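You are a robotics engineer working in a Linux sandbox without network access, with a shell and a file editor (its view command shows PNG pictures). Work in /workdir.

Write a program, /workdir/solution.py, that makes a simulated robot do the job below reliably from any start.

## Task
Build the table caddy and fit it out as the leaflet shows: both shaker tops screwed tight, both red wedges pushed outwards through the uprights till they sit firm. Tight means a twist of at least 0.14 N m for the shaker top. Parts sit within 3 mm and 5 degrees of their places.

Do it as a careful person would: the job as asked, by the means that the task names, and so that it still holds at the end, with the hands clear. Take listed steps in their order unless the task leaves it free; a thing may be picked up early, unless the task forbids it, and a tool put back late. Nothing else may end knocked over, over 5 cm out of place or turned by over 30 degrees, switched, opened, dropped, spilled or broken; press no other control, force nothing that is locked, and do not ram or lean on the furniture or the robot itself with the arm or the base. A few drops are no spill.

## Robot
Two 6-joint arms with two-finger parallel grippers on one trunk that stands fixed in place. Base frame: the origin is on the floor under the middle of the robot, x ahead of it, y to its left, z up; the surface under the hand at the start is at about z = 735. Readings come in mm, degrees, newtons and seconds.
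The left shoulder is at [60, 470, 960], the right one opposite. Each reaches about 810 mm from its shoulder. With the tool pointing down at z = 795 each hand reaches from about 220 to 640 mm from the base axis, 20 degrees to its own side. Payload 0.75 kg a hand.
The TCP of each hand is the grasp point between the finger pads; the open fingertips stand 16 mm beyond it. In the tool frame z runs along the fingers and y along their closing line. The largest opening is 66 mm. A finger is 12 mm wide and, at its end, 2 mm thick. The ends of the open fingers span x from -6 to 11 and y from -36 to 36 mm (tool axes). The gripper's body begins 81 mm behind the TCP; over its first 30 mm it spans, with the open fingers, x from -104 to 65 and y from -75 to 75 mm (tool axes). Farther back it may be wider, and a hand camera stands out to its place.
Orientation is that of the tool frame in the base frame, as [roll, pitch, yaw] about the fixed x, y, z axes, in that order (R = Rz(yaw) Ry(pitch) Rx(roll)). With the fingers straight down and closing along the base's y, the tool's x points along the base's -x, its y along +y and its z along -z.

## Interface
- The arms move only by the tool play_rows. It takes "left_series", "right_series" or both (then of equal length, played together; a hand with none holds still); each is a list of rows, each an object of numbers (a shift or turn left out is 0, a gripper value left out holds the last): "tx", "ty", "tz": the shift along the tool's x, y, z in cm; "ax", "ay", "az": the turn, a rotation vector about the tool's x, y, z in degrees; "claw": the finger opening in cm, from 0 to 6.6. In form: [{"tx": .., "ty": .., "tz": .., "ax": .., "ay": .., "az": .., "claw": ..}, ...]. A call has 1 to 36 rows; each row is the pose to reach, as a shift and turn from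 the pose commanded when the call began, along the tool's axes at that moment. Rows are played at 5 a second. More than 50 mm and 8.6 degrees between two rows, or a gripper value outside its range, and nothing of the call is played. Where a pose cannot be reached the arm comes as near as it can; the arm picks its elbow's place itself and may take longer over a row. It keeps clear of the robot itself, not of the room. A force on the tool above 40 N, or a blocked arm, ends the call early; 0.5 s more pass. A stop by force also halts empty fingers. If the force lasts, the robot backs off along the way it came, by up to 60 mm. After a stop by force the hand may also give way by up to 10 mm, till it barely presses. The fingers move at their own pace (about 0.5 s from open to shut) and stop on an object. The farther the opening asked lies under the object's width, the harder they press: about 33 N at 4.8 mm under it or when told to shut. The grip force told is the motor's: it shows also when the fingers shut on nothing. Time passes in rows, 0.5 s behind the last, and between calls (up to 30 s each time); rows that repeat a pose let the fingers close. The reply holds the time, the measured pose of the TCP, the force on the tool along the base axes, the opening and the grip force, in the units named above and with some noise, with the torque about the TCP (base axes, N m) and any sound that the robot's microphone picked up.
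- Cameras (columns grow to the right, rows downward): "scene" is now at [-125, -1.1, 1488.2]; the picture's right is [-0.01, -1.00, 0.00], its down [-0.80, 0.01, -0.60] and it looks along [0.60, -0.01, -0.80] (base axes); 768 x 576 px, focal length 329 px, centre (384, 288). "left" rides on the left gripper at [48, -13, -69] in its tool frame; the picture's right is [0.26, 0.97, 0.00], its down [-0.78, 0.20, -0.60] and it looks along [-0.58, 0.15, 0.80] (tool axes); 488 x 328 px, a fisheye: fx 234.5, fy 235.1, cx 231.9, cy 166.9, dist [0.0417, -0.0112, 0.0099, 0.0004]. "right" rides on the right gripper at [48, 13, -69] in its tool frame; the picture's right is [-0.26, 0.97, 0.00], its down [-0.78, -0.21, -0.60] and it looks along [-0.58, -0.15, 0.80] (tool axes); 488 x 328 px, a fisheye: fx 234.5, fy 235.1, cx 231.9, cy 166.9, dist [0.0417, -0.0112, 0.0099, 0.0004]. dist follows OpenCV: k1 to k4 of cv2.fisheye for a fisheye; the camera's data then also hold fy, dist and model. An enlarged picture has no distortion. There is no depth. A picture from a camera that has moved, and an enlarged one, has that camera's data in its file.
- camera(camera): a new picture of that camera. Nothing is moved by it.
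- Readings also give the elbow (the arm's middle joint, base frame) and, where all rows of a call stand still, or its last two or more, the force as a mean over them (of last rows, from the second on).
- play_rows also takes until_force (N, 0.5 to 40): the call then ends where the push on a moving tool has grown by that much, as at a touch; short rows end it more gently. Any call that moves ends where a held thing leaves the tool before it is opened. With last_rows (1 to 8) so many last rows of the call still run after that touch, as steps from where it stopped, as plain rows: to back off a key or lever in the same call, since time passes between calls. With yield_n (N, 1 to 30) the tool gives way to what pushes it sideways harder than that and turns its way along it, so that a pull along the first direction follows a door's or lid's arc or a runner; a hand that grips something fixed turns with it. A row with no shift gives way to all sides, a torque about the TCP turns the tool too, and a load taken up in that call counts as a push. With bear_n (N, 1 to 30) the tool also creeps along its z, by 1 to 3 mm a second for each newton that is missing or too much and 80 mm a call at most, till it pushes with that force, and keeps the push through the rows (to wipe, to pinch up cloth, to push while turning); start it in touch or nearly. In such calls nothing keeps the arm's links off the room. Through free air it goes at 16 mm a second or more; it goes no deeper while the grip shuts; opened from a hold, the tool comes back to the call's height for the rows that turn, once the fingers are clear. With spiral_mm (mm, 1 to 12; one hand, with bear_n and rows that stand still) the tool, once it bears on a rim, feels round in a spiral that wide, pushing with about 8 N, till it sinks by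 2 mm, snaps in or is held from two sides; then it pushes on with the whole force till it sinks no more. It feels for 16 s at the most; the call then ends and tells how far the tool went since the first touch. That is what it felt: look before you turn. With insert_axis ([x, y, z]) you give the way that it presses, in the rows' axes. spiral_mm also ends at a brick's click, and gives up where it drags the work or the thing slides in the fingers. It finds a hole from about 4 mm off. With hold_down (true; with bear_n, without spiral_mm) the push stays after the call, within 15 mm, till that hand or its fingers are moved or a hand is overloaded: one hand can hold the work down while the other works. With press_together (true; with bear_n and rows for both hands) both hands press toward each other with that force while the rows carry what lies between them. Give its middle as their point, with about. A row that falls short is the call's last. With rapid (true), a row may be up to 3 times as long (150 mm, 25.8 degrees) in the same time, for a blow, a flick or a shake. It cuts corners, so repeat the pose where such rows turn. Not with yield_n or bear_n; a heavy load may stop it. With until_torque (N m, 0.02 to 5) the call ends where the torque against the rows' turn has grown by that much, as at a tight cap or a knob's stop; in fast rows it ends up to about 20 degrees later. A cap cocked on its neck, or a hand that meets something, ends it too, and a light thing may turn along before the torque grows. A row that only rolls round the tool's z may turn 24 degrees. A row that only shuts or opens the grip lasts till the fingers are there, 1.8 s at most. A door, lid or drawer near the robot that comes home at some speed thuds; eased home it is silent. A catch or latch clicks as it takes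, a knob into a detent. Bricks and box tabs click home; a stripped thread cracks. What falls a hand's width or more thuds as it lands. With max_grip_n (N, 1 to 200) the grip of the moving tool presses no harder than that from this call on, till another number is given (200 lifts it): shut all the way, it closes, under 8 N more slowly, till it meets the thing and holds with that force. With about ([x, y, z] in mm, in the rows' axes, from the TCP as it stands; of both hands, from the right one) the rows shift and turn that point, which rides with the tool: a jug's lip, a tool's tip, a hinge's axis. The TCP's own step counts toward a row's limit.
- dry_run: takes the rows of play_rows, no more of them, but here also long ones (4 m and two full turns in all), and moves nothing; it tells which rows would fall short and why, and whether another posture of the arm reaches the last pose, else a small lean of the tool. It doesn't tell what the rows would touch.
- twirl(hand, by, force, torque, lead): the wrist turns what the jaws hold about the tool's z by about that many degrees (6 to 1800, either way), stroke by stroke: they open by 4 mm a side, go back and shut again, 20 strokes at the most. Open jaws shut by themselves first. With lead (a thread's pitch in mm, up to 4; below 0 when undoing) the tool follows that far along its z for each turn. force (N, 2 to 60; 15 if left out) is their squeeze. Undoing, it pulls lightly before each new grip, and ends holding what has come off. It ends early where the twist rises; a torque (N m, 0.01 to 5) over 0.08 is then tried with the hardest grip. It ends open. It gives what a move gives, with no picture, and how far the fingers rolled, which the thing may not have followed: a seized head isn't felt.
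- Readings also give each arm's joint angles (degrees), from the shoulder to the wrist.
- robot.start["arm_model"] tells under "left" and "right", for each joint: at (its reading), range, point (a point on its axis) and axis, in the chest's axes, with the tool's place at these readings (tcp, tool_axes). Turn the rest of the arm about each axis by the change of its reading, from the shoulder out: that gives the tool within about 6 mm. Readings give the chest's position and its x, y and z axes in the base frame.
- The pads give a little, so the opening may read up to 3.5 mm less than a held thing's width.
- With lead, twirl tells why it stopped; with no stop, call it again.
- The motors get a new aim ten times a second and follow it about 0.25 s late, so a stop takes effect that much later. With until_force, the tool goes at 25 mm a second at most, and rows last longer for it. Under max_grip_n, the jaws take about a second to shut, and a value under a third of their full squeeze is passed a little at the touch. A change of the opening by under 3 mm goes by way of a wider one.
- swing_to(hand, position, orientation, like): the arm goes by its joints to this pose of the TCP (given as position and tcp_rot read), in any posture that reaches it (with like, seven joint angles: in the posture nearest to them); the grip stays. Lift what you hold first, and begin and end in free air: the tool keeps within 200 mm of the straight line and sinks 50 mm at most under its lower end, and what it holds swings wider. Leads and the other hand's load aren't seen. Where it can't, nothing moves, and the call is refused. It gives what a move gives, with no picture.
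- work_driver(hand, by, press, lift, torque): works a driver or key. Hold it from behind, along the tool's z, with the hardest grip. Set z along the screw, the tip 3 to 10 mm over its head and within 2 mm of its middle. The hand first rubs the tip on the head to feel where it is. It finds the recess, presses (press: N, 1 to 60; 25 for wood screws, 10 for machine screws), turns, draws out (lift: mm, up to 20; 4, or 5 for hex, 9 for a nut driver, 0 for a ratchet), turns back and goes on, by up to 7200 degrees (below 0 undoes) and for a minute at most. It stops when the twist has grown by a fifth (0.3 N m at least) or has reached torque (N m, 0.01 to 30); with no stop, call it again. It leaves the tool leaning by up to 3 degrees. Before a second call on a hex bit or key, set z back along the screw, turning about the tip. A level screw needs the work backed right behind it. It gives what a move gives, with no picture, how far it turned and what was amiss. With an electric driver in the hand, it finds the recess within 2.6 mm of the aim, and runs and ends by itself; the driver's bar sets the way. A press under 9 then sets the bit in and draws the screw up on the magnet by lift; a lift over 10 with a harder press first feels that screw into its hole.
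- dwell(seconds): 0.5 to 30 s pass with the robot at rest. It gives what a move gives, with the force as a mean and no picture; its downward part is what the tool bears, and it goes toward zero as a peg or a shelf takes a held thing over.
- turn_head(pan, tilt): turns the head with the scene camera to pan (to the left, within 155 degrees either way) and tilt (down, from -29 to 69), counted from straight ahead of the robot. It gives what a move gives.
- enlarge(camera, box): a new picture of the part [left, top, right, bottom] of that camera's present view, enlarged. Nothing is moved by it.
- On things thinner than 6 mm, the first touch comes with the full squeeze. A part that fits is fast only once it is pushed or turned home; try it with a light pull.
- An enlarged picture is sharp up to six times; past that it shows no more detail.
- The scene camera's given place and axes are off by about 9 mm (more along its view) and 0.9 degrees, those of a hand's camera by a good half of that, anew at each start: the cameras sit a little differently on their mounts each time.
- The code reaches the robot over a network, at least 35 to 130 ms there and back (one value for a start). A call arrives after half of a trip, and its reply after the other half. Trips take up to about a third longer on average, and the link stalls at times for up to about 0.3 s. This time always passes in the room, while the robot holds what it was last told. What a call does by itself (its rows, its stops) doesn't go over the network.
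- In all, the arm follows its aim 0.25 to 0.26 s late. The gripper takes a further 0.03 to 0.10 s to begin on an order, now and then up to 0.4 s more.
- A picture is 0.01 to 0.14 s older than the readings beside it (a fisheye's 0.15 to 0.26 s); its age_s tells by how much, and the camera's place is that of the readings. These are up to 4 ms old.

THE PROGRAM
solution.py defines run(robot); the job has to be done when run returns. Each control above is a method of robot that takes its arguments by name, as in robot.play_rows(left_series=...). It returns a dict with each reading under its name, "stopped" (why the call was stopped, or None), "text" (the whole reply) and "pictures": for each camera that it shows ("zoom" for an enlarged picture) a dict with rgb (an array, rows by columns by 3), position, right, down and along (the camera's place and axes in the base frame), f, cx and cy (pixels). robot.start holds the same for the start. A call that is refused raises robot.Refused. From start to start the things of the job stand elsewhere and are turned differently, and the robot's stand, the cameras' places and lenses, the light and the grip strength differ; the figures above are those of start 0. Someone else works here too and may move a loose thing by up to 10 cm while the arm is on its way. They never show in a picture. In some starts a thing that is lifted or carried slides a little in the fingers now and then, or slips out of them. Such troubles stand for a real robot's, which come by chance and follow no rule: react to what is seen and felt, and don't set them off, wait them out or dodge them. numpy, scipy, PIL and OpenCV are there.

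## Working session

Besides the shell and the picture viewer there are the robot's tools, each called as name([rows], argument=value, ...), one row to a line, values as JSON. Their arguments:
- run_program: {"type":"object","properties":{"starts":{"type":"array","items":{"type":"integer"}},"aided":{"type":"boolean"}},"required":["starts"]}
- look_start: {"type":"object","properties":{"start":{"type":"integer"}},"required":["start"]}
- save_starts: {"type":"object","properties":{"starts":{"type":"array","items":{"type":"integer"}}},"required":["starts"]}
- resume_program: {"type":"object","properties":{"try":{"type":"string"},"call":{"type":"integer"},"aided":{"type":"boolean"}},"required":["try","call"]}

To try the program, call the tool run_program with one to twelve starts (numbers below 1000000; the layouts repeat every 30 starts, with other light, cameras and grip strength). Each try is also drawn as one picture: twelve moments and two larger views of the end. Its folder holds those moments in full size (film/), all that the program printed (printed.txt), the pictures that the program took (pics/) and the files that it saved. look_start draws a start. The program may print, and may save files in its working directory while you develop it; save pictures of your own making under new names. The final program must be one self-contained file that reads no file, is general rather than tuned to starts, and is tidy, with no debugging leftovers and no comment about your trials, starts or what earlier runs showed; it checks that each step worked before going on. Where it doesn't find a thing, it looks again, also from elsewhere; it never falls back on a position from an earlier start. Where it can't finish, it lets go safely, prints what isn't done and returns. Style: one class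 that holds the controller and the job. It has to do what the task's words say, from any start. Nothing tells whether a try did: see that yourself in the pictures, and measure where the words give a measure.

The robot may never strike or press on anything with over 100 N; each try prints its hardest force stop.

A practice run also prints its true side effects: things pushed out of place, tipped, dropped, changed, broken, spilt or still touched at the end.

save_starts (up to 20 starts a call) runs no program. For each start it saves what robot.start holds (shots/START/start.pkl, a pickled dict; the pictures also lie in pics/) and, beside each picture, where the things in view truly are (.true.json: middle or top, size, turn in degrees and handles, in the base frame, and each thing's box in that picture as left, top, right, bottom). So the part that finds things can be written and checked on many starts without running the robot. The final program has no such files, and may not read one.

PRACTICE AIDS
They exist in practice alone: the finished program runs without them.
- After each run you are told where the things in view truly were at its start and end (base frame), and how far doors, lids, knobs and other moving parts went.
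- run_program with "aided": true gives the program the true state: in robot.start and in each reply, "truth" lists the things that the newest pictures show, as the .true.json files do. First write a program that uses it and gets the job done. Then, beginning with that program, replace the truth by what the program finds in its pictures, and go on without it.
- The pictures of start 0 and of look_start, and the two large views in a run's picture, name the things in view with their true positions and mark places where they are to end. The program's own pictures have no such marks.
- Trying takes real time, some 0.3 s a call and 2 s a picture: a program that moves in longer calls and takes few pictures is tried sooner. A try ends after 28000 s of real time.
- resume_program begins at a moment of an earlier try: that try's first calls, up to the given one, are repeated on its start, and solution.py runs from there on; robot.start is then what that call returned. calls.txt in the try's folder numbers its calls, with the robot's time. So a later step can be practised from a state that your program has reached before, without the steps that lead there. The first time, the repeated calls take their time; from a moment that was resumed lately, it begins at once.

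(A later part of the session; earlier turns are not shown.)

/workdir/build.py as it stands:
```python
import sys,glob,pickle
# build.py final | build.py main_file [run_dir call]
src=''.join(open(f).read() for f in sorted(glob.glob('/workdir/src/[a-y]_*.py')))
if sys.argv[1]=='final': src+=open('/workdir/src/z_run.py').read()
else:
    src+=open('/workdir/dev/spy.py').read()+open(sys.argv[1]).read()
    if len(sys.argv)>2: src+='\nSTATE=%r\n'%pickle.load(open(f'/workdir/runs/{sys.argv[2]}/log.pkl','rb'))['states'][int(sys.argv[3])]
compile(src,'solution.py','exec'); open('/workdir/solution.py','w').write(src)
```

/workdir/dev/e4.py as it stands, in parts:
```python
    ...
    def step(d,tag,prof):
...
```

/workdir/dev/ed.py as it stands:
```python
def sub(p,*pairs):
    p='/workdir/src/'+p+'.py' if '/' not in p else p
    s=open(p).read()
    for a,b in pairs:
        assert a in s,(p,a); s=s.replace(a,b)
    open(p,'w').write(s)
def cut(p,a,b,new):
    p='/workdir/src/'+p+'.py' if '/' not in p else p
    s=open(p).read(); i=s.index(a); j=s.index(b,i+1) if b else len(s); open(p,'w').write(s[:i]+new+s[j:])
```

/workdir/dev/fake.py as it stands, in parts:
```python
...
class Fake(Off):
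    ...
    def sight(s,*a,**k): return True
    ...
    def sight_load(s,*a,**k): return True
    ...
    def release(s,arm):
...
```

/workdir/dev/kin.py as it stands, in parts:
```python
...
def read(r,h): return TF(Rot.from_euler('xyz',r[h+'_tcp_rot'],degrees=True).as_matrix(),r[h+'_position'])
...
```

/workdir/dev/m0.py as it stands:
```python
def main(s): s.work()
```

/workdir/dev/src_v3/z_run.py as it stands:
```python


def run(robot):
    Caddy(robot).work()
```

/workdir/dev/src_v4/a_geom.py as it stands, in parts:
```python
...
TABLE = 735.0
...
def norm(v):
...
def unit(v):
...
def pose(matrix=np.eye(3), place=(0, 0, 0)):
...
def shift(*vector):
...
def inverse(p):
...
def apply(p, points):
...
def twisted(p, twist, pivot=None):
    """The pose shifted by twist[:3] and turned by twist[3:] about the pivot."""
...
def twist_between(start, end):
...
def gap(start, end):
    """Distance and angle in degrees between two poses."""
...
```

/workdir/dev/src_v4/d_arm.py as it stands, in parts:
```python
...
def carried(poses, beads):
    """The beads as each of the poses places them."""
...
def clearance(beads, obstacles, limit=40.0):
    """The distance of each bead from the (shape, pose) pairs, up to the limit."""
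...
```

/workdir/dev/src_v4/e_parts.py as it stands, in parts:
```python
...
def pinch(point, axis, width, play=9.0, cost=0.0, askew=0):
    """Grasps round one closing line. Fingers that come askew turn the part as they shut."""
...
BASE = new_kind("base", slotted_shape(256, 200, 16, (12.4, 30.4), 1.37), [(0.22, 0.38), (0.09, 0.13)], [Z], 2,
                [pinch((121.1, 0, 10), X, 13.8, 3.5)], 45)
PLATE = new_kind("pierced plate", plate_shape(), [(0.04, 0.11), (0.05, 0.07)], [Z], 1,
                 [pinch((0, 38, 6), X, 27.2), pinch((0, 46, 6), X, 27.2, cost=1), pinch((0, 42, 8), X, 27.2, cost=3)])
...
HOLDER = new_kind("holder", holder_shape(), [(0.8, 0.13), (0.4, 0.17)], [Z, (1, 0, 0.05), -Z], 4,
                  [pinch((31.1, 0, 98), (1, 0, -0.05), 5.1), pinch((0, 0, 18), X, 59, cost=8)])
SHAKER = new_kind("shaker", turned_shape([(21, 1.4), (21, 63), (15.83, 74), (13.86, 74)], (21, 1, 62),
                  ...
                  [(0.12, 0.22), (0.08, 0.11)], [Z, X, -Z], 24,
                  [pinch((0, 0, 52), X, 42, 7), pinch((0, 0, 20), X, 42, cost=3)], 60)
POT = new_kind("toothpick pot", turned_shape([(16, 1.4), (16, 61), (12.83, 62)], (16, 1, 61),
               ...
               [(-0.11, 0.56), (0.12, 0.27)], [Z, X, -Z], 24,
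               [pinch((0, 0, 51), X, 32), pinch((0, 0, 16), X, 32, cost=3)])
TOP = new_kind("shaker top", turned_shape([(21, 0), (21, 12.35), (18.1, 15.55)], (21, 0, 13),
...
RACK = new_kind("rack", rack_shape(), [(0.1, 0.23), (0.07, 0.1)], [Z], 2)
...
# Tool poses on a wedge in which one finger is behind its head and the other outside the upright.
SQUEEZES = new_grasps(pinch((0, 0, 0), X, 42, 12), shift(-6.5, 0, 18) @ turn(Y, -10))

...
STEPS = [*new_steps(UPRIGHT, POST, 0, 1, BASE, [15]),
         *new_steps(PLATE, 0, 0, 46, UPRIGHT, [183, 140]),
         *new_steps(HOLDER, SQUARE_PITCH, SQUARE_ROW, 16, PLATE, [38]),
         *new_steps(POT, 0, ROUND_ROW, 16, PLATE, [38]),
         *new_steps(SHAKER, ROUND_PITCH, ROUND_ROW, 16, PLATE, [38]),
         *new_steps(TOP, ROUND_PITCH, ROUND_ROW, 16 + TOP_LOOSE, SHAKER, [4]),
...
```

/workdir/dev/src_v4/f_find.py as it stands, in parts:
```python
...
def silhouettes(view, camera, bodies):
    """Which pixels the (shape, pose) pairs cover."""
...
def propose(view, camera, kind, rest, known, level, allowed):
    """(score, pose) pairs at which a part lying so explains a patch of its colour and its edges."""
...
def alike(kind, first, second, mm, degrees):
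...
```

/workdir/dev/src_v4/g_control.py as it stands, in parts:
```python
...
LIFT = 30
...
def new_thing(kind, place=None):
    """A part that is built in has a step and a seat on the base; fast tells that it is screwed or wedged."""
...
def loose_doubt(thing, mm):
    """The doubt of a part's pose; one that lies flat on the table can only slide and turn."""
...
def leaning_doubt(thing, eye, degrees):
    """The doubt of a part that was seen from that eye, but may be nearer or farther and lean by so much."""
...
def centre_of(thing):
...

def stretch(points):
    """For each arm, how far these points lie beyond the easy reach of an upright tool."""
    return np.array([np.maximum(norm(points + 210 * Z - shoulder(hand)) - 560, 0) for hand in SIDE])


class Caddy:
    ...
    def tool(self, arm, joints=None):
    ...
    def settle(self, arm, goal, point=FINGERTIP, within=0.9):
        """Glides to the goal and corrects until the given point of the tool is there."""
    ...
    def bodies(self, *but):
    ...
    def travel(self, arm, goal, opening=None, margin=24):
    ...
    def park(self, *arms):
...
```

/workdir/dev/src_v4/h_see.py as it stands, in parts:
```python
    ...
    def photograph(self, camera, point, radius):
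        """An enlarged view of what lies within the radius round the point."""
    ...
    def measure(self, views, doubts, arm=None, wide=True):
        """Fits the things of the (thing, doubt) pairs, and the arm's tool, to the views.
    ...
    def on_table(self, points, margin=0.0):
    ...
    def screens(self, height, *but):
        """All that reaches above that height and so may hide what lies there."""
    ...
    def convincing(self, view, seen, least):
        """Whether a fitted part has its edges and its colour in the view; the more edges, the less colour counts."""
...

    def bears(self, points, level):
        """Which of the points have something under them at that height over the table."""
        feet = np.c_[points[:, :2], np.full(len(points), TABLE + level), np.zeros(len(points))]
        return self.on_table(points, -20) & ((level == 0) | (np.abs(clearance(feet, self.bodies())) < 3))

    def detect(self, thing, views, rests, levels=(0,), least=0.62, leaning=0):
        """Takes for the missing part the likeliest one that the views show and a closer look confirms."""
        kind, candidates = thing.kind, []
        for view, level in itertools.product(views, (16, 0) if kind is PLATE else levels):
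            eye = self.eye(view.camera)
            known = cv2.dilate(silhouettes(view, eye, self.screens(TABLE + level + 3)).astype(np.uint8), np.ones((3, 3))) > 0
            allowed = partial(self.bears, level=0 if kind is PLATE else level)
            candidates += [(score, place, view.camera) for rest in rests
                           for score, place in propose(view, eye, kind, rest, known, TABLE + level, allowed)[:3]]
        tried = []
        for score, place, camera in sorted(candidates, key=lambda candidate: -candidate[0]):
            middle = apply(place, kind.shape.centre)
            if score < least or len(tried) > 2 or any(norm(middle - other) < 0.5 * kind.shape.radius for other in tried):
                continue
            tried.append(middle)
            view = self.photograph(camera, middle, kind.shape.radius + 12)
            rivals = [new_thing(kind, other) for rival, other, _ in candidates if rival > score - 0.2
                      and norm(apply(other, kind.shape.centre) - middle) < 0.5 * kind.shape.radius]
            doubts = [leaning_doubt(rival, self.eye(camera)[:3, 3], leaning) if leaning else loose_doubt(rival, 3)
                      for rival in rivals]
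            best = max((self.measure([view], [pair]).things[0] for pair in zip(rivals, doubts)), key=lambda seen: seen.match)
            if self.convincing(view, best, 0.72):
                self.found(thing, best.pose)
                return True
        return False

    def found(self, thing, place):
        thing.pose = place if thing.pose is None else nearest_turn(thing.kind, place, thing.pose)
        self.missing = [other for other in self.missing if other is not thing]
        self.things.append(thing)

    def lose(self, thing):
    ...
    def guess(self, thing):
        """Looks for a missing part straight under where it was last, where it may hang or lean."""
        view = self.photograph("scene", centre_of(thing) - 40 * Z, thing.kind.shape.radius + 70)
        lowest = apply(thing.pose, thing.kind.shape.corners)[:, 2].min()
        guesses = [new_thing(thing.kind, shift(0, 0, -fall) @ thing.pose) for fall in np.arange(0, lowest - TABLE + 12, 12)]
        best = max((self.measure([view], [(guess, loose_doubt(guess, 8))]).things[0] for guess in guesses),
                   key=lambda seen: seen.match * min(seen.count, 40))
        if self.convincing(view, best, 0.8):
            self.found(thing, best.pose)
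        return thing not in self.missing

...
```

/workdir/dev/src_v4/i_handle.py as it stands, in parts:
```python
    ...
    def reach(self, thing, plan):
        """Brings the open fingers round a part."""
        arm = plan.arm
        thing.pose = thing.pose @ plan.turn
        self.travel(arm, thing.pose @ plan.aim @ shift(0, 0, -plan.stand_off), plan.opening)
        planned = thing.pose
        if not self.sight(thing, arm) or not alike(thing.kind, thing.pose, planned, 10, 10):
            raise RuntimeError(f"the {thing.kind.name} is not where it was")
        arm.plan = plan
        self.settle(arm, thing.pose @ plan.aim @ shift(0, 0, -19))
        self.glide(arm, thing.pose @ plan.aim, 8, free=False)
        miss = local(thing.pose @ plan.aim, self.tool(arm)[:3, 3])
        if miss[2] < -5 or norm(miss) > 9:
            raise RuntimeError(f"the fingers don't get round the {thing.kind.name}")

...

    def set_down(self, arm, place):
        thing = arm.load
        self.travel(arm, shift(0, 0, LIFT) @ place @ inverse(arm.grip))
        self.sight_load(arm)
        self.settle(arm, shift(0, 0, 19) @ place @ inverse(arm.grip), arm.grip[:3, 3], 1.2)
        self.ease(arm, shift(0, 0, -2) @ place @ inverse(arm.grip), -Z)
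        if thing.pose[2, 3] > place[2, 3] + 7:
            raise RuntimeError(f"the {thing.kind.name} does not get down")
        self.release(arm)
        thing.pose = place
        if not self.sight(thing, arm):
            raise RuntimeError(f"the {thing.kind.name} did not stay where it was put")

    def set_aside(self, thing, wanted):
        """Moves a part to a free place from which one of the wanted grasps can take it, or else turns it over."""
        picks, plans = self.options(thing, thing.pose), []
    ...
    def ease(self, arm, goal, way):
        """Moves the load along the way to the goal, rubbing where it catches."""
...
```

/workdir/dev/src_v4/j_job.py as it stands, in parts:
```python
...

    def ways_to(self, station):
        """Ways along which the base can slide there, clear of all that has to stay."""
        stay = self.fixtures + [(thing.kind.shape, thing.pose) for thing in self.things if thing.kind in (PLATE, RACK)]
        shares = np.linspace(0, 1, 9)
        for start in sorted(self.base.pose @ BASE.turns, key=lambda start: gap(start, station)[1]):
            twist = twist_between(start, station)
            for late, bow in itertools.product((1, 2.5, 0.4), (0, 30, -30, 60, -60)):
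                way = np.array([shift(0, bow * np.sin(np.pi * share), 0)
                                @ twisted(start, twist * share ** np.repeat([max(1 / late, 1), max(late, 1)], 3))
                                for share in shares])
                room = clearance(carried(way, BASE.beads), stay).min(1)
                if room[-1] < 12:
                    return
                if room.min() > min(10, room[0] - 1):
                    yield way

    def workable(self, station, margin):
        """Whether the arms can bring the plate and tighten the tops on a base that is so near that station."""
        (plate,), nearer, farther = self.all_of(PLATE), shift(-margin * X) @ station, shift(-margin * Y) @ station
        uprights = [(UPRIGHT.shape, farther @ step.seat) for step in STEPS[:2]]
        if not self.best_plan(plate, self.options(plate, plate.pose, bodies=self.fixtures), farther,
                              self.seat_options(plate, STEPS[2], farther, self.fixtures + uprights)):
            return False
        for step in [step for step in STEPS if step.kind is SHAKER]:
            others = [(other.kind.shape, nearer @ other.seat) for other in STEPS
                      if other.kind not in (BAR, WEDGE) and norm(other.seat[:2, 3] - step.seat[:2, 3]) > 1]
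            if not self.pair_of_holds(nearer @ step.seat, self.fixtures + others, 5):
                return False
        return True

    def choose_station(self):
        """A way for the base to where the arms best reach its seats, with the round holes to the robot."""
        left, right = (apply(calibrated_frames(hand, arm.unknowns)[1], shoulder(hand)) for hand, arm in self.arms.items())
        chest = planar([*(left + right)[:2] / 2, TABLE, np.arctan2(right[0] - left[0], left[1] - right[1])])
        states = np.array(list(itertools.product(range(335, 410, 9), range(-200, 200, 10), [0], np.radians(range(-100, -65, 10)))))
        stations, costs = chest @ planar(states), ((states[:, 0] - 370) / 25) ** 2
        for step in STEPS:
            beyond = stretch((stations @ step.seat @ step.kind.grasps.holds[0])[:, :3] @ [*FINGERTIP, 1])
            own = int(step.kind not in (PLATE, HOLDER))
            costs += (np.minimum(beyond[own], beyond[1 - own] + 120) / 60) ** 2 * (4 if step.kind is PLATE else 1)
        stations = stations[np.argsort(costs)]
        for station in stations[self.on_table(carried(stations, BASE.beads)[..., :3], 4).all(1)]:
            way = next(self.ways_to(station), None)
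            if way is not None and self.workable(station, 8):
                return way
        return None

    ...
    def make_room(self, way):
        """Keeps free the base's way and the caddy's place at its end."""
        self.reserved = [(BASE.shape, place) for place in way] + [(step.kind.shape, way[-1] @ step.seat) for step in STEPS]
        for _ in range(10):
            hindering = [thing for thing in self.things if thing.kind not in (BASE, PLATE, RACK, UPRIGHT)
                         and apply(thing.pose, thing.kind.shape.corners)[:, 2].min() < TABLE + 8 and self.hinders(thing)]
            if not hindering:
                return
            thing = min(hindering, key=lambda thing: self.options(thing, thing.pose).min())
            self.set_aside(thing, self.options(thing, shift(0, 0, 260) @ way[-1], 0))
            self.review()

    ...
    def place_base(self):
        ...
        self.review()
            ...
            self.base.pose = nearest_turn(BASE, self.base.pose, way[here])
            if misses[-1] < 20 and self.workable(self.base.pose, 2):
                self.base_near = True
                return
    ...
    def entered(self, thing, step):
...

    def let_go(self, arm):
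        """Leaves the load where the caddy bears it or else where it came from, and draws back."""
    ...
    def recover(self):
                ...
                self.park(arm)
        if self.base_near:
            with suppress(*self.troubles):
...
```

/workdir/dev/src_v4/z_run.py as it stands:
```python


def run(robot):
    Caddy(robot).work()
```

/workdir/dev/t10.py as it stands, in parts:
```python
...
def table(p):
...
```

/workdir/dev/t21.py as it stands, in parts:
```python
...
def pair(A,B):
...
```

View /workdir/pics/m.png

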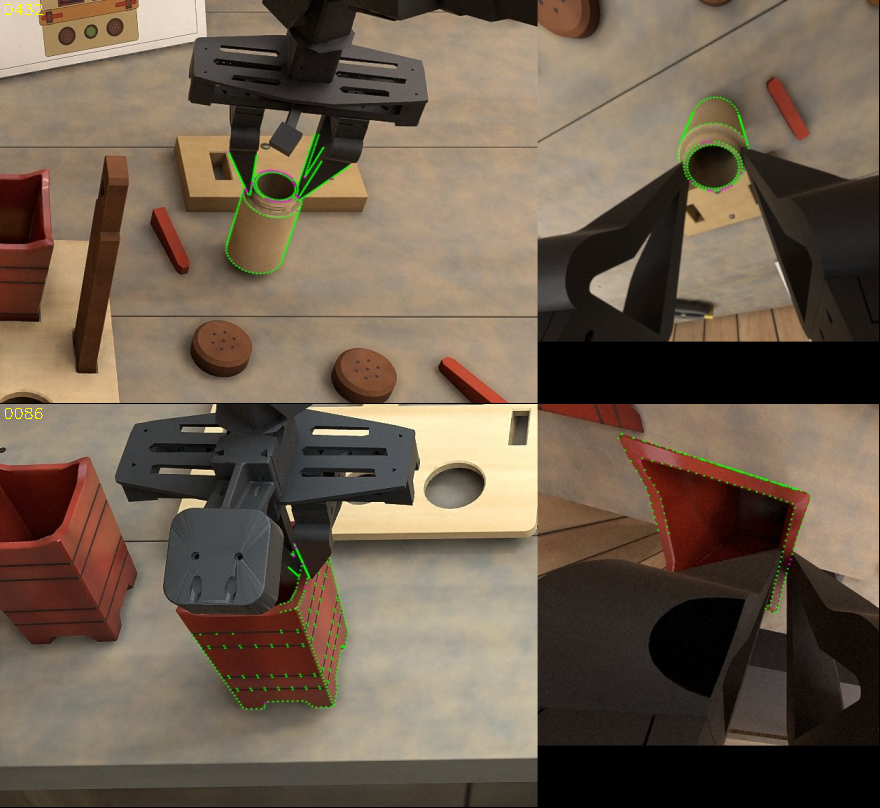

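```bash
cd /workdir && cat > /tmp/p1.py <<'EOF'
exec(open('dev/ed.py').read())
cut('j_job','    def ways_to(self, station):','    def workable(','''    def way_to(self, station):
        """The way along which the base best slides there, clear of all that has to stay, if there is one."""
        stay = self.fixtures + [(thing.kind.shape, thing.pose) for thing in self.things if thing.kind in (PLATE, RACK)]
        if clearance(carried(station[None], BASE.beads), stay).min() < 14:
            return None
        ways = []
        for start, late, bow in itertools.product(self.base.pose @ BASE.turns, (1, 2.5, 0.4), (0, 30, -30, 60, -60)):
            twist = twist_between(start, station)
            way = np.array([shift(0, bow * np.sin(np.pi * share), 0)
                            @ twisted(start, twist * share ** np.repeat([max(1 / late, 1), max(late, 1)], 3))
                            for share in np.linspace(0, 1, 9)])
            room = clearance(carried(way, BASE.beads), stay, 26).min(1)
            if room.min() > min(10, room[0] - 1):
                ways.append((gap(start, station)[1] / 10 + abs(bow) / 20 + (late != 1) - room.mean(), way))
        return min(ways, key=lambda pair: pair[0])[1] if ways else None

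''')
sub('j_job',
 ('self.fixtures + others, 5):','self.fixtures + others, (margin + 7) / 3):'),
 ('way = next(self.ways_to(station), None)','way = self.way_to(station)'),
 ('if misses[-1] < 20 and self.workable(self.base.pose, 2):','if misses[-1] < 5 or misses[-1] < 20 and self.workable(self.base.pose, 2):'))
cut('j_job','    def let_go(self, arm):','        if self.base_near:','''    def let_go(self, arm, here):
        """Leaves the load where the caddy bears it, else where it came from or on what is under it here, and draws back."""
        if arm.load is not None and arm.width < arm.plan.width / 2:
            arm.load = None
        thing = arm.load
        if thing not in (None, self.base) and not any(self.entered(thing, step) for step in STEPS if step.kind is thing.kind):
            if not here:
                return self.set_down(arm, arm.plan.origin, anyhow=True)
            with suppress(*self.troubles):
                self.ease(arm, shift(0, 0, TABLE - foot_of(thing)) @ self.tool(arm), -Z)
        if arm.plan is not None:
            self.release(arm)

    def recover(self):
        """Frees and parks the hands after a trouble, and sees what has become of the caddy."""
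        arms = sorted(self.arms.values(), key=lambda arm: -self.tool(arm)[2, 3])
        for attempt, arm in itertools.product(range(4), arms):
            with suppress(*self.troubles):
                self.let_go(arm, attempt > 1)
                self.park(arm)
''')
sub('j_job',('apply(thing.pose, thing.kind.shape.corners)[:, 2].min() < TABLE + 8','foot_of(thing) < TABLE + 8'))
sub('g_control',('def stretch(points):','''def foot_of(thing):
    return apply(thing.pose, thing.kind.shape.corners)[:, 2].min()


def stretch(points):'''))
cut('i_handle','    def set_down(self, arm, place):','        self.release(arm)\n        thing.pose = place','''    def set_down(self, arm, place, anyhow=False):
        """Puts the load at that place; with anyhow also if it isn't seen, or meets something early."""
        thing = arm.load
        self.travel(arm, shift(0, 0, LIFT) @ place @ inverse(arm.grip))
        with suppress(*[RuntimeError] * anyhow):
            self.sight_load(arm)
        self.settle(arm, shift(0, 0, 19) @ place @ inverse(arm.grip), arm.grip[:3, 3], 1.2)
        self.ease(arm, shift(0, 0, -2) @ place @ inverse(arm.grip), -Z)
        if thing.pose[2, 3] > place[2, 3] + 7 and not anyhow:
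            raise RuntimeError(f"the {thing.kind.name} does not get down")
''')
sub('i_handle',('''        if not self.sight(thing, arm) or not alike(thing.kind, thing.pose, planned, 10, 10):
            raise''','''        if not self.sight(thing, arm):
            self.lose(thing)
            self.detect(thing, [self.photograph(arm.hand, centre_of(thing), 150)], thing.kind.rests[:1])
        if thing in self.missing or not alike(thing.kind, thing.pose, planned, 10, 10):
            raise'''))
sub('h_see',('''        lowest = apply(thing.pose, thing.kind.shape.corners)[:, 2].min()
''',''),('np.arange(0, lowest - TABLE + 12, 12)]','np.arange(0, foot_of(thing) - TABLE + 12, 12)]'))
cut('h_see','    def bears(self, points, level):','    def found(self','''    def bears(self, points, level):
        """Which of the points are over a surface at that height above the table."""
        feet = np.c_[points[:, :2], np.full(len(points), TABLE + level), np.zeros(len(points))]
        at, above = clearance(np.array([feet, feet + [0, 0, 7, 0]]), self.bodies())
        return self.on_table(points, -20) & ((level == 0) | (np.abs(at) < 3) & (above > 4))

    def detect(self, thing, views, rests, levels=(0,), least=0.62, leaning=0):
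        """Takes for the missing part the likeliest one that the views show and a closer look confirms."""
        kind, candidates = thing.kind, []
        for view, level in itertools.product(views, (16, 0) if kind is PLATE else levels):
            eye = self.eye(view.camera)
            known = cv2.dilate(silhouettes(view, eye, self.screens(TABLE + level + 3)).astype(np.uint8), np.ones((3, 3))) > 0
            allowed = partial(self.bears, level=0 if kind is PLATE else level)
            candidates += [(score, new_thing(kind, place), view.camera) for rest in rests
                           for score, place in propose(view, eye, kind, rest, known, TABLE + level, allowed)[:3]]
        for _ in range(3):
            score, likeliest, camera = max(candidates, key=lambda candidate: candidate[0], default=(0, None, None))
            if score < least:
                break
            middle, eye = centre_of(likeliest), self.eye(camera)[:3, 3]
            in_line = [norm(np.cross(centre_of(other) - middle, unit(middle - eye))) < 0.5 * kind.shape.radius
                       for _, other, _ in candidates]
            rivals = [rival for merit, rival, _ in itertools.compress(candidates, in_line) if merit > score - 0.2]
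            candidates = list(itertools.compress(candidates, np.logical_not(in_line)))
            view = self.photograph(camera, middle, kind.shape.radius + 12)
            doubts = [leaning_doubt(rival, eye, leaning) if leaning else loose_doubt(rival, 3) for rival in rivals]
            best = max((self.measure([view], [pair]).things[0] for pair in zip(rivals, doubts)),
                       key=lambda seen: seen.match - foot_of(seen.thing) / 1000)
            if self.convincing(view, best, 0.72):
                self.found(thing, best.pose)
                return True
        return False

''')
sub('e_parts',('[pinch((31.1, 0, 98), (1, 0, -0.05), 5.1), pinch((0, 0, 18), X, 59, cost=8)])',
 '[pinch((30.45, 0, 86), (1, 0, -0.05), 5.1), pinch((31.1, 0, 98), (1, 0, -0.05), 5.1, cost=1.5),\n                   pinch((0, 0, 18), X, 59, cost=8)])'),
 ('[pinch((0, 0, 52), X, 42, 7), pinch((0, 0, 20), X, 42, cost=3)], 60)','[pinch((0, 0, 50), X, 42, 7), pinch((0, 0, 20), X, 42, cost=3)], 60)'),
 ('[pinch((0, 0, 51), X, 32), pinch','[pinch((0, 0, 50), X, 32), pinch'),
 ('shift(-6.5, 0, 18)','shift(-8, 0, 18)'))
EOF
python3 /tmp/p1.py && export OMP_NUM_THREADS=1 && (python3 dev/fake.py "range(0,30,2)" > /tmp/f0.txt & python3 dev/fake.py "range(1,30,2)" > /tmp/f1.txt; wait; cat /tmp/f0.txt /tmp/f1.txt | sort -n | cut -c1-200)
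```

```text
0 (413,-20,-90 1s) *Rba0 Rba1 Rup3 Rup2 Lpl4 Lho3 Lho3 Rpo0 Rsh1 Rsh0 Rto1 Rto0 Rba2 Rwe3 Rwe0 2885 13s
1 (395,40,-80 2s) *Rto2 *Lba0 *Rwe2 Lba0 Rup5 Rup3 Lpl2 Lho0 Lho2 Rpo0 Rsh2 Rsh0 Rto2 Rto0 Lba1 Rwe4 Rwe1 3190 18s
2 (395,-30,-89 2s) Lba0 Rup3 Rup1 Lpl4 Lho0 Lho3 Rpo0 Rsh1 Rsh1 Rto1 Rto0 *Rba1 Rba1 Rwe2 Rwe0 2866 13s
3 Lpl0 (395,-50,-99 1s) *Lho0 *Rba0 Rba0 Rup3 Rup1 Lpl4 Lho3 *Lho0 Rho0 Rpo0 Rsh1 Rsh1 Rto1 Rto0 Rba1 Rwe2 Rwe0 3058 29s
4 (395,-30,-90 1s) *Lho0 *Rba0 Lba2 Rup3 Rup1 Lpl4 Lho0 Lho3 Rpo0 Rsh1 Rsh0 Rto1 Rto1 Rba1 Rwe2 Rwe0 3040 14s
5 (413,-20,-89 1s) *Rsh0 *Rba0 Rba0 Rup3 Rup2 Lpl4 Lho3 Lho3 Rpo3 Rsh1 Rsh2 Rto1 Rto0 Rba2 Rwe3 Rwe0 2921 12s
6 (395,-30,-90 2s) *Rpo0 *Rba0 Rba0 Rup3 Rup1 Lpl4 Lho0 Lho3 Rpo0 Rsh1 Rsh2 Rto1 Rto0 Rba1 Rwe2 Rwe0 2864 14s
7 (404,20,-80 3s) *Lba0 Lba0 Rup4 Rup2 Lpl3 Lho1 Lho2 Rpo0 Rsh1 Rsh0 Rto1 Rto1 Lba1 Rwe4 *Rwe3 Rwe1 3013 15s
8 (395,-30,-90 2s) *Rto0 *Rba0 Rba1 Rup3 Rup1 Lpl4 Lho0 Lho3 Rpo0 Rsh1 Rsh0 Rto1 Rto4 Rba1 Rwe2 Rwe1 2903 17s
9 (395,-30,-90 1s) *Rba0 Lba2 Rup3 Rup1 Lpl4 Lho0 Lho3 Rpo0 Rsh1 Rsh0 Rto1 Rto0 Rba1 Rwe2 Rwe2 2788 13s
10 (395,-30,-90 2s) *Rwe0 *Rba0 Rba0 Rup3 Rup1 Lpl4 Lho0 Lho3 Rpo0 Rsh2 Rsh4 Rto1 Rto0 Rba1 Rwe2 Rwe1 2790 13s
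11 (413,20,-90 1s) *Lho0 *Lba0 Lba2 Rup4 Rup2 Lpl2 Lho0 ! Lho2 Rpo0 Rsh2 Rsh0 Rto2 Rto0 Lba2 Rwe4 Rwe1 3099 16s
12 (395,-30,-89 2s) *Lba0 Rba0 Rup3 Rup1 Lpl4 Lho0 Lho3 Rpo0 Rsh1 Rsh3 Rto1 Rto3 Lba2 Rwe2 Rwe0 2865 12s
13 (395,-30,-90 1s) *Lba0 Rba0 Rup3 Rup1 Lpl4 Lho0 Lho3 Rpo1 Rsh1 Rsh0 Rto1 Rto0 Lba2 Rwe2 Rwe0 2882 13s
14 (395,-30,-90 2s) *Rsh0 *Rwe0 *Lba0 *Rwe0 Lba0 Rup3 Rup1 Lpl4 Lho0 Lho3 Rpo0 Rsh1 Rsh1 Rto1 Rto0 Lba2 Rwe2 Rwe0 3215 15s
15 (395,-30,-90 2s) *Lba0 Rba1 Rup3 Rup1 Lpl4 Lho0 Lho3 Rpo0 Rsh1 Rsh4 Rto1 Rto0 Lba2 Rwe2 Rwe0 2841 15s
16 (395,-29,-90 2s) *Rba0 Lba1 Rup3 Rup1 Lpl4 Lho0 Lho3 Rpo0 Rsh1 Rsh2 Rto1 Rto2 Rba1 Rwe2 Rwe0 2926 14s
17 (413,-20,-90 1s) *Rto0 *Rba0 *Rwe1 Rba0 Rup3 Rup2 Lpl4 Lho3 Lho3 Rpo0 Rsh1 Rsh0 Rto1 Rto0 Rba2 Rwe3 Rwe1 2865 15s
18 (404,20,-80 3s) *Rsh0 *Lba0 Lba0 Rup4 Rup2 Lpl3 Lho1 Lho2 Rpo0 Rsh1 Rsh2 Rto1 Rto0 Lba1 *Rwe0 Rwe4 Rwe4 3023 16s
19 (404,20,-80 3s) *Lba0 Lba0 Rup4 Rup2 Lpl3 Lho1 Lho2 Rpo0 Rsh1 Rsh0 Rto1 Rto0 Lba1 Rwe4 Rwe1 2871 16s
20 (413,-20,-90 1s) *Lho0 *Rba0 Rba0 Rup3 Rup2 Lpl4 Lho3 Lho3 Rpo2 Rsh1 Rsh0 Rto1 Rto1 Rba2 Rwe3 Rwe0 2978 12s
21 (413,-20,-90 1s) *Lho0 *Lba2 Rba1 Rup3 Rup2 Lpl4 Lho3 Lho3 Rpo0 Rsh1 Rsh0 Rto1 Rto2 Lba2 Rwe3 Rwe0 3023 12s
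22 (395,-30,-90 2s) *Rba0 *Rto4 Rba0 Rup3 Rup1 Lpl4 Lho0 Lho3 Rpo0 Rsh1 Rsh0 Rto1 Rto0 Rba1 Rwe2 Rwe4 2938 16s
23 (395,-30,-90 1s) *Lba0 Rba0 Rup3 Rup1 Lpl4 Lho0 Lho3 Rpo4 Rsh1 Rsh2 Rto1 Rto0 Lba2 Rwe2 Rwe4 3003 11s
24 Lpl0 (395,-50,-100 1s) *Lho0 *Rba0 Rba0 Rup3 Rup1 Lpl4 Rho3 *Lho0 Rho0 Rpo1 Rsh1 Rsh2 Rto1 Rto2 Rba1 Rwe2 Rwe0 3093 26s
25 (395,-30,-90 2s) *Rto0 *Lba0 Lba0 Rup3 Rup1 Lpl4 Lho0 Lho3 Rpo0 Rsh1 Rsh3 Rto1 Rto0 Lba2 Rwe2 Rwe0 3020 16s
26 (395,-30,-90 2s) *Rto0 *Lba0 Rba0 Rup3 Rup1 Lpl4 Lho0 Lho3 Rpo0 Rsh1 Rsh0 Rto1 Rto0 Lba2 Rwe2 Rwe0 3001 16s
27 (404,20,-80 3s) *Lba0 *Rwe2 Lba0 Rup4 Rup2 Lpl3 Lho1 Lho2 Rpo0 Rsh1 Rsh0 Rto1 Rto0 Lba1 Rwe4 Rwe1 3005 16s
28 (395,-30,-90 2s) *Rpo0 *Lba0 Rba0 Rup3 Rup1 Lpl4 Lho0 Lho3 Rpo0 Rsh1 Rsh1 Rto1 Rto0 Lba2 Rwe2 Rwe2 3117 16s
29 (395,-30,-89 2s) *Rto0 *Lba0 Rba0 Rup3 Rup1 Lpl4 Lho0 Lho3 Rpo0 Rsh1 Rsh0 Rto1 Rto2 Lba2 Rwe2 Rwe0 2916 16s
```

```bash
cd /workdir && python3 build.py dev/m0.py
```

```text
(no output)
```

run_program(starts=[2,5,12,16,19,21,23,25,26,27,28,29], aided=true)

```text
start 2: the program ran to its end; ended at 633 s after 498 calls; force stops 0; side effects: none; picture: runs/033_start2/film.png
truly, at the start (base frame, mm): caddy base middle [457.0, -4.0, 743.0], turned -11.0 degrees; pierced plate middle [465.0, 300.0, 755.0], turned -90.0 degrees; handle bar middle [229.0, -36.0, 742.0], turned 93.0 degrees; dark upright middle [520.0, -210.0, 852.0], turned -90.0 degrees; red wedge middle [348.0, -434.0, 743.0], turned -71.0 degrees; lacquered holder middle [290.0, 257.0, 794.0], turned -178.0 degrees; spice shaker middle [616.0, -321.0, 772.0], turned 138.0 degrees; dark upright middle [520.0, -290.0, 852.0], turned -90.0 degrees; red wedge middle [539.0, -380.0, 743.0], turned 153.0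 degrees; lacquered holder middle [300.0, 454.0, 794.0], turned 170.0 degrees; spice shaker middle [346.0, -327.0, 772.0], turned -36.0 degrees; toothpick pot middle [329.0, -236.0, 766.0], turned 45.0 degrees; shaker top middle [259.0, -461.0, 743.0], turned 41.0 degrees; shaker top middle [498.0, -441.0, 743.0], turned 27.0 degrees
truly, at the end (base frame, mm): caddy base middle [389.0, -19.0, 743.0], turned -91.0 degrees; pierced plate middle [389.0, -20.0, 785.0], turned -91.0 degrees; handle bar middle [392.0, -570.0, 742.0], turned -171.0 degrees; dark upright middle [388.0, -128.0, 850.0], turned 89.0 degrees; red wedge middle [348.0, -434.0, 743.0], turned -71.0 degrees; lacquered holder middle [446.0, -67.0, 810.0], turned -1.0 degrees; spice shaker middle [616.0, -321.0, 772.0], turned 138.0 degrees; dark upright middle [391.0, 88.0, 850.0], turned -91.0 degrees; red wedge middle [539.0, -380.0, 743.0], turned 153.0 degrees; lacquered holder middle [448.0, 25.0, 810.0], turned -91.0 degrees; spice shaker middle [334.0, 48.0, 788.0], turned 177.0 degrees; toothpick pot middle [334.0, -18.0, 782.0], turned 63.0 degrees; shaker top middle [259.0, -461.0, 743.0], turned 41.0 degrees; shaker top middle [498.0, -441.0, 743.0], turned 27.0 degrees
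                                                                                                                                                                                                                                                                                                                                                                                                                                                                                                                                                                                                                                                                                                                                                                                                                                                                                                                                                                                                                                                                                                                                                                                                                                                                                                                                                                                                                                                                                                                                                                                                                                                                                                                                                                                                                                                                                                                                                                                                                                                                                    
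EVENTS 426 the shaker can't be grasped ['choose', 'set_aside'] ; 440 the shaker can't be grasped ['choose', 'set_aside'] ; 452 the shaker can't be grasped ['choose', 'set_aside'] ; 464 the shaker can't be grasped ['choose', 'set_aside'] ; 476 the shaker can't be grasped ['choose', 'set_aside'] ; 488 the shaker can't be grasped ['choose', 'set_aside']
END right shaker up1.0 up1.3 pl1.0 ho1.6 ho1.3 po1.0 sh0.2 sh132.0 to520.7 to392.3 ba581.6/80 we-458.8(524.4)/64 we+257.8(361.8)/116 wall 955

start 5: the program ran to its end; ended at 1467 s after 951 calls; force stops 0; side effects: none; picture: runs/033_start5/film.png
truly, at the start (base frame, mm): caddy base middle [549.0, -63.0, 743.0], turned 179.0 degrees; pierced plate middle [565.0, 250.0, 755.0], turned -90.0 degrees; handle bar middle [355.0, -131.0, 742.0], turned -82.0 degrees; dark upright middle [620.0, -260.0, 852.0], turned -90.0 degrees; red wedge middle [517.0, -325.0, 743.0], turned -112.0 degrees; lacquered holder middle [367.0, 217.0, 794.0], turned -24.0 degrees; spice shaker middle [447.0, -236.0, 772.0], turned -4.0 degrees; dark upright middle [620.0, -340.0, 852.0], turned -90.0 degrees; red wedge middle [623.0, -539.0, 743.0], turned 12.0 degrees; lacquered holder middle [391.0, 397.0, 794.0], turned -73.0 degrees; spice shaker middle [716.0, -409.0, 772.0], turned -27.0 degrees; toothpick pot middle [703.0, -272.0, 766.0], turned 115.0 degrees; shaker top middle [389.0, -343.0, 743.0], turned 59.0 degrees; shaker top middle [422.0, -511.0, 743.0], turned 41.0 degrees
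truly, at the end (base frame, mm): caddy base middle [433.0, -30.0, 743.0], turned -102.0 degrees; pierced plate middle [432.0, -30.0, 785.0], turned -102.0 degrees; handle bar middle [433.0, -30.0, 928.0], turned -102.0 degrees; dark upright middle [410.0, -136.0, 850.0], turned -102.0 degrees; red wedge middle [411.0, -129.0, 944.0], turned -101.0 degrees; lacquered holder middle [478.0, -86.0, 810.0], turned -12.0 degrees; spice shaker middle [392.0, 48.0, 788.0], turned 116.0 degrees; dark upright middle [455.0, 75.0, 850.0], turned -102.0 degrees; red wedge middle [454.0, 69.0, 944.0], turned 77.0 degrees; lacquered holder middle [497.0, 4.0, 810.0], turned 168.0 degrees; spice shaker middle [365.0, -82.0, 788.0], turned -135.0 degrees; toothpick pot middle [377.0, -17.0, 782.0], turned 100.0 degrees; shaker top middle [392.0, 48.0, 823.0], turned 70.0 degrees; shaker top middle [365.0, -82.0, 823.0], turned -82.0 degrees
                                                                                                                                                                                                                                                                                                                                                                                                                                                                                                                                                                                                                                                                                                                                                                                                                                                                                                                                                                                                                                                                                                                                                                                                                                                                                                                                                                                                                                                                                                                  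                                                                                                                                                                                                                                                                                                                                                                                                                                                                                                                                                                                                                                                                                                                                                                                                                                                                                                                                                              
EVENTS 
END ok up0.8 up0.7 pl1.0 ho1.6 ho1.5 po1.8 sh1.8 sh1.0 to1.8 to1.1 ba0.0 we+0.7(0.7) we+0.9(1.3) wall 1957

start 12: the program ran to its end; ended at 1579 s after 1015 calls; force stops 0; side effects: none; picture: runs/033_start12/film.png
truly, at the start (base frame, mm): caddy base middle [534.0, -25.0, 743.0], turned 8.0 degrees; pierced plate middle [515.0, 300.0, 755.0], turned -90.0 degrees; handle bar middle [318.0, 12.0, 742.0], turned -101.0 degrees; dark upright middle [570.0, -210.0, 852.0], turned -90.0 degrees; red wedge middle [449.0, -350.0, 743.0], turned 52.0 degrees; lacquered holder middle [344.0, 240.0, 794.0], turned -84.0 degrees; spice shaker middle [645.0, -482.0, 772.0], turned 39.0 degrees; dark upright middle [570.0, -290.0, 852.0], turned -90.0 degrees; red wedge middle [452.0, -534.0, 743.0], turned -52.0 degrees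; lacquered holder middle [343.0, 401.0, 794.0], turned -42.0 degrees; spice shaker middle [731.0, -275.0, 772.0], turned 176.0 degrees; toothpick pot middle [394.0, -222.0, 766.0], turned -156.0 degrees; shaker top middle [312.0, -410.0, 743.0], turned -6.0 degrees; shaker top middle [677.0, -207.0, 743.0], turned 179.0 degrees
truly, at the end (base frame, mm): caddy base middle [408.0, 8.0, 743.0], turned 102.0 degrees; pierced plate middle [409.0, 9.0, 785.0], turned -78.0 degrees; handle bar middle [409.0, 8.0, 928.0], turned 102.0 degrees; dark upright middle [431.0, -97.0, 850.0], turned -78.0 degrees; red wedge middle [387.0, 108.0, 944.0], turned 101.0 degrees; lacquered holder middle [473.0, -24.0, 810.0], turned -78.0 degrees; spice shaker middle [340.0, 61.0, 788.0], turned 73.0 degrees; dark upright middle [386.0, 114.0, 850.0], turned -78.0 degrees; red wedge middle [430.0, -91.0, 943.0], turned -77.0 degrees; lacquered holder middle [453.0, 66.0, 810.0], turned 102.0 degrees; spice shaker middle [369.0, -67.0, 788.0], turned -66.0 degrees; toothpick pot middle [353.0, -3.0, 782.0], turned 171.0 degrees; shaker top middle [340.0, 61.0, 823.0], turned -175.0 degrees; shaker top middle [369.0, -67.0, 823.0], turned 165.0 degrees
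                                                                                                                                                                                                                                                                                                                                                                                                                                                                                                                                                                                                                                                                                                                                                                                                                                                                                                                                                                                                                                                                                                                                                                                                                                                                                                                                                                                                                                                                                                                                                                                                                                                                                                                                                                                                                                                                                                                                                                                                                                                                                                                                                                                                                                        
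EVENTS 91 the handle bar is not seen in the fingers ['make_room', 'set_aside', ' ; 102 LOST base ; 104 the base is not where it was ['drag', 'take_hold', 'reach'] ; 619 row 1 steps farther than a row can; nothing moved ['tighten', 'regrip'
END ok up0.6 up0.8 pl1.4 ho1.7 ho1.2 po0.7 sh0.5 sh2.4 to0.6 to2.4 ba1.0 we+1.7(1.7) we+0.9(1.3) wall 2053

start 16: the program ran to its end; ended at 1440 s after 908 calls; force stops 0; side effects: none; picture: runs/033_start16/film.png
truly, at the start (base frame, mm): caddy base middle [519.0, -28.0, 743.0], turned -92.0 degrees; pierced plate middle [515.0, 300.0, 755.0], turned -90.0 degrees; handle bar middle [358.0, 6.0, 742.0], turned -82.0 degrees; dark upright middle [570.0, -210.0, 852.0], turned -90.0 degrees; red wedge middle [384.0, -355.0, 743.0], turned 24.0 degrees; lacquered holder middle [359.0, 263.0, 794.0], turned 97.0 degrees; spice shaker middle [410.0, -457.0, 772.0], turned 45.0 degrees; dark upright middle [570.0, -290.0, 852.0], turned -90.0 degrees; red wedge middle [287.0, -459.0, 743.0], turned -124.0 degrees; lacquered holder middle [325.0, 367.0, 794.0], turned -77.0 degrees; spice shaker middle [636.0, -219.0, 772.0], turned -60.0 degrees; toothpick pot middle [360.0, -275.0, 766.0], turned -125.0 degrees; shaker top middle [309.0, -199.0, 743.0], turned -172.0 degrees; shaker top middle [689.0, -326.0, 743.0], turned -115.0 degrees
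truly, at the end (base frame, mm): caddy base middle [402.0, 6.0, 743.0], turned -78.0 degrees; pierced plate middle [403.0, 6.0, 785.0], turned -78.0 degrees; handle bar middle [402.0, 6.0, 928.0], turned 102.0 degrees; dark upright middle [425.0, -99.0, 850.0], turned -78.0 degrees; red wedge middle [424.0, -94.0, 943.0], turned -77.0 degrees; lacquered holder middle [447.0, 63.0, 810.0], turned 102.0 degrees; spice shaker middle [334.0, 59.0, 788.0], turned 45.0 degrees; dark upright middle [379.0, 111.0, 850.0], turned -78.0 degrees; red wedge middle [380.0, 104.0, 944.0], turned 101.0 degrees; lacquered holder middle [467.0, -26.0, 810.0], turned -168.0 degrees; spice shaker middle [362.0, -70.0, 788.0], turned -33.0 degrees; toothpick pot middle [347.0, -6.0, 782.0], turned -165.0 degrees; shaker top middle [334.0, 59.0, 823.0], turned 150.0 degrees; shaker top middle [362.0, -70.0, 823.0], turned -77.0 degrees
                                                                                                                                                                                                                                                                                                                                                                                                                                                                                                                                                                                                                                                                                                                                                                                                                                                                                                                                                                                                                                                                                                                                                                                                                                                                                                                                                                                                                                                                                                                            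                                                                                                                                                                                                                                                                                                                                                                                                                                                                                                                                                                                                                                                                                                                                                                                                                                                                                   
EVENTS 394 the shaker is not where it was ['pick', 'take_hold', 'reach']
END ok up0.8 up0.8 pl1.0 ho1.2 ho1.2 po0.4 sh0.5 sh1.1 to0.6 to1.1 ba0.0 we-0.1(1.1) we+1.9(2.0) wall 1994

start 19: the program ran to its end; ended at 1484 s after 947 calls; force stops 0; side effects: none; picture: runs/033_start19/film.png
truly, at the start (base frame, mm): caddy base middle [477.0, 51.0, 743.0], turned -89.0 degrees; pierced plate middle [515.0, 350.0, 755.0], turned -90.0 degrees; handle bar middle [335.0, 50.0, 742.0], turned -90.0 degrees; dark upright middle [570.0, -160.0, 852.0], turned -90.0 degrees; red wedge middle [455.0, -261.0, 743.0], turned -12.0 degrees; lacquered holder middle [323.0, 277.0, 794.0], turned 169.0 degrees; spice shaker middle [439.0, -171.0, 772.0], turned 159.0 degrees; dark upright middle [570.0, -240.0, 852.0], turned -90.0 degrees; red wedge middle [309.0, -390.0, 743.0], turned -171.0 degrees; lacquered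 holder middle [322.0, 382.0, 794.0], turned -166.0 degrees; spice shaker middle [555.0, -334.0, 772.0], turned 135.0 degrees; toothpick pot middle [437.0, -440.0, 766.0], turned -139.0 degrees; shaker top middle [277.0, -60.0, 743.0], turned 109.0 degrees; shaker top middle [320.0, -273.0, 743.0], turned 11.0 degrees
truly, at the end (base frame, mm): caddy base middle [385.0, -24.0, 743.0], turned -90.0 degrees; pierced plate middle [386.0, -23.0, 785.0], turned -90.0 degrees; handle bar middle [385.0, -24.0, 928.0], turned 90.0 degrees; dark upright middle [385.0, -131.0, 850.0], turned -90.0 degrees; red wedge middle [385.0, -126.0, 943.0], turned -91.0 degrees; lacquered holder middle [442.0, 23.0, 810.0], turned 179.0 degrees; spice shaker middle [330.0, 44.0, 788.0], turned 121.0 degrees; dark upright middle [386.0, 84.0, 850.0], turned -90.0 degrees; red wedge middle [386.0, 77.0, 944.0], turned 89.0 degrees; lacquered holder middle [443.0, -69.0, 810.0], turned -1.0 degrees; spice shaker middle [329.0, -88.0, 788.0], turned 104.0 degrees; toothpick pot middle [330.0, -22.0, 782.0], turned 17.0 degrees; shaker top middle [329.0, -88.0, 823.0], turned -139.0 degrees; shaker top middle [330.0, 44.0, 823.0], turned 26.0 degrees
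                                                                                                                                                                                                                                                                                                                                                                                                                                                                                                                                                                                                                                                                                                                                                                                                                                                                                                                                                                                                                                                                                                                                                                                                                                                                                                                                                                                                                                                                                                                                                                                                                                                                                                                                                                                                                                                                                                                                                                                                                                                                                                                                                                                                                                                                                                                                                                                                                                                                                
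EVENTS 
END ok up1.0 up1.0 pl1.4 ho1.0 ho1.4 po2.2 sh2.2 sh2.0 to2.3 to2.0 ba0.0 we+0.5(1.1) we+1.5(1.5) wall 1989

start 21: the program ran to its end; ended at 1625 s after 996 calls; force stops 0; side effects: none; picture: runs/033_start21/film.png
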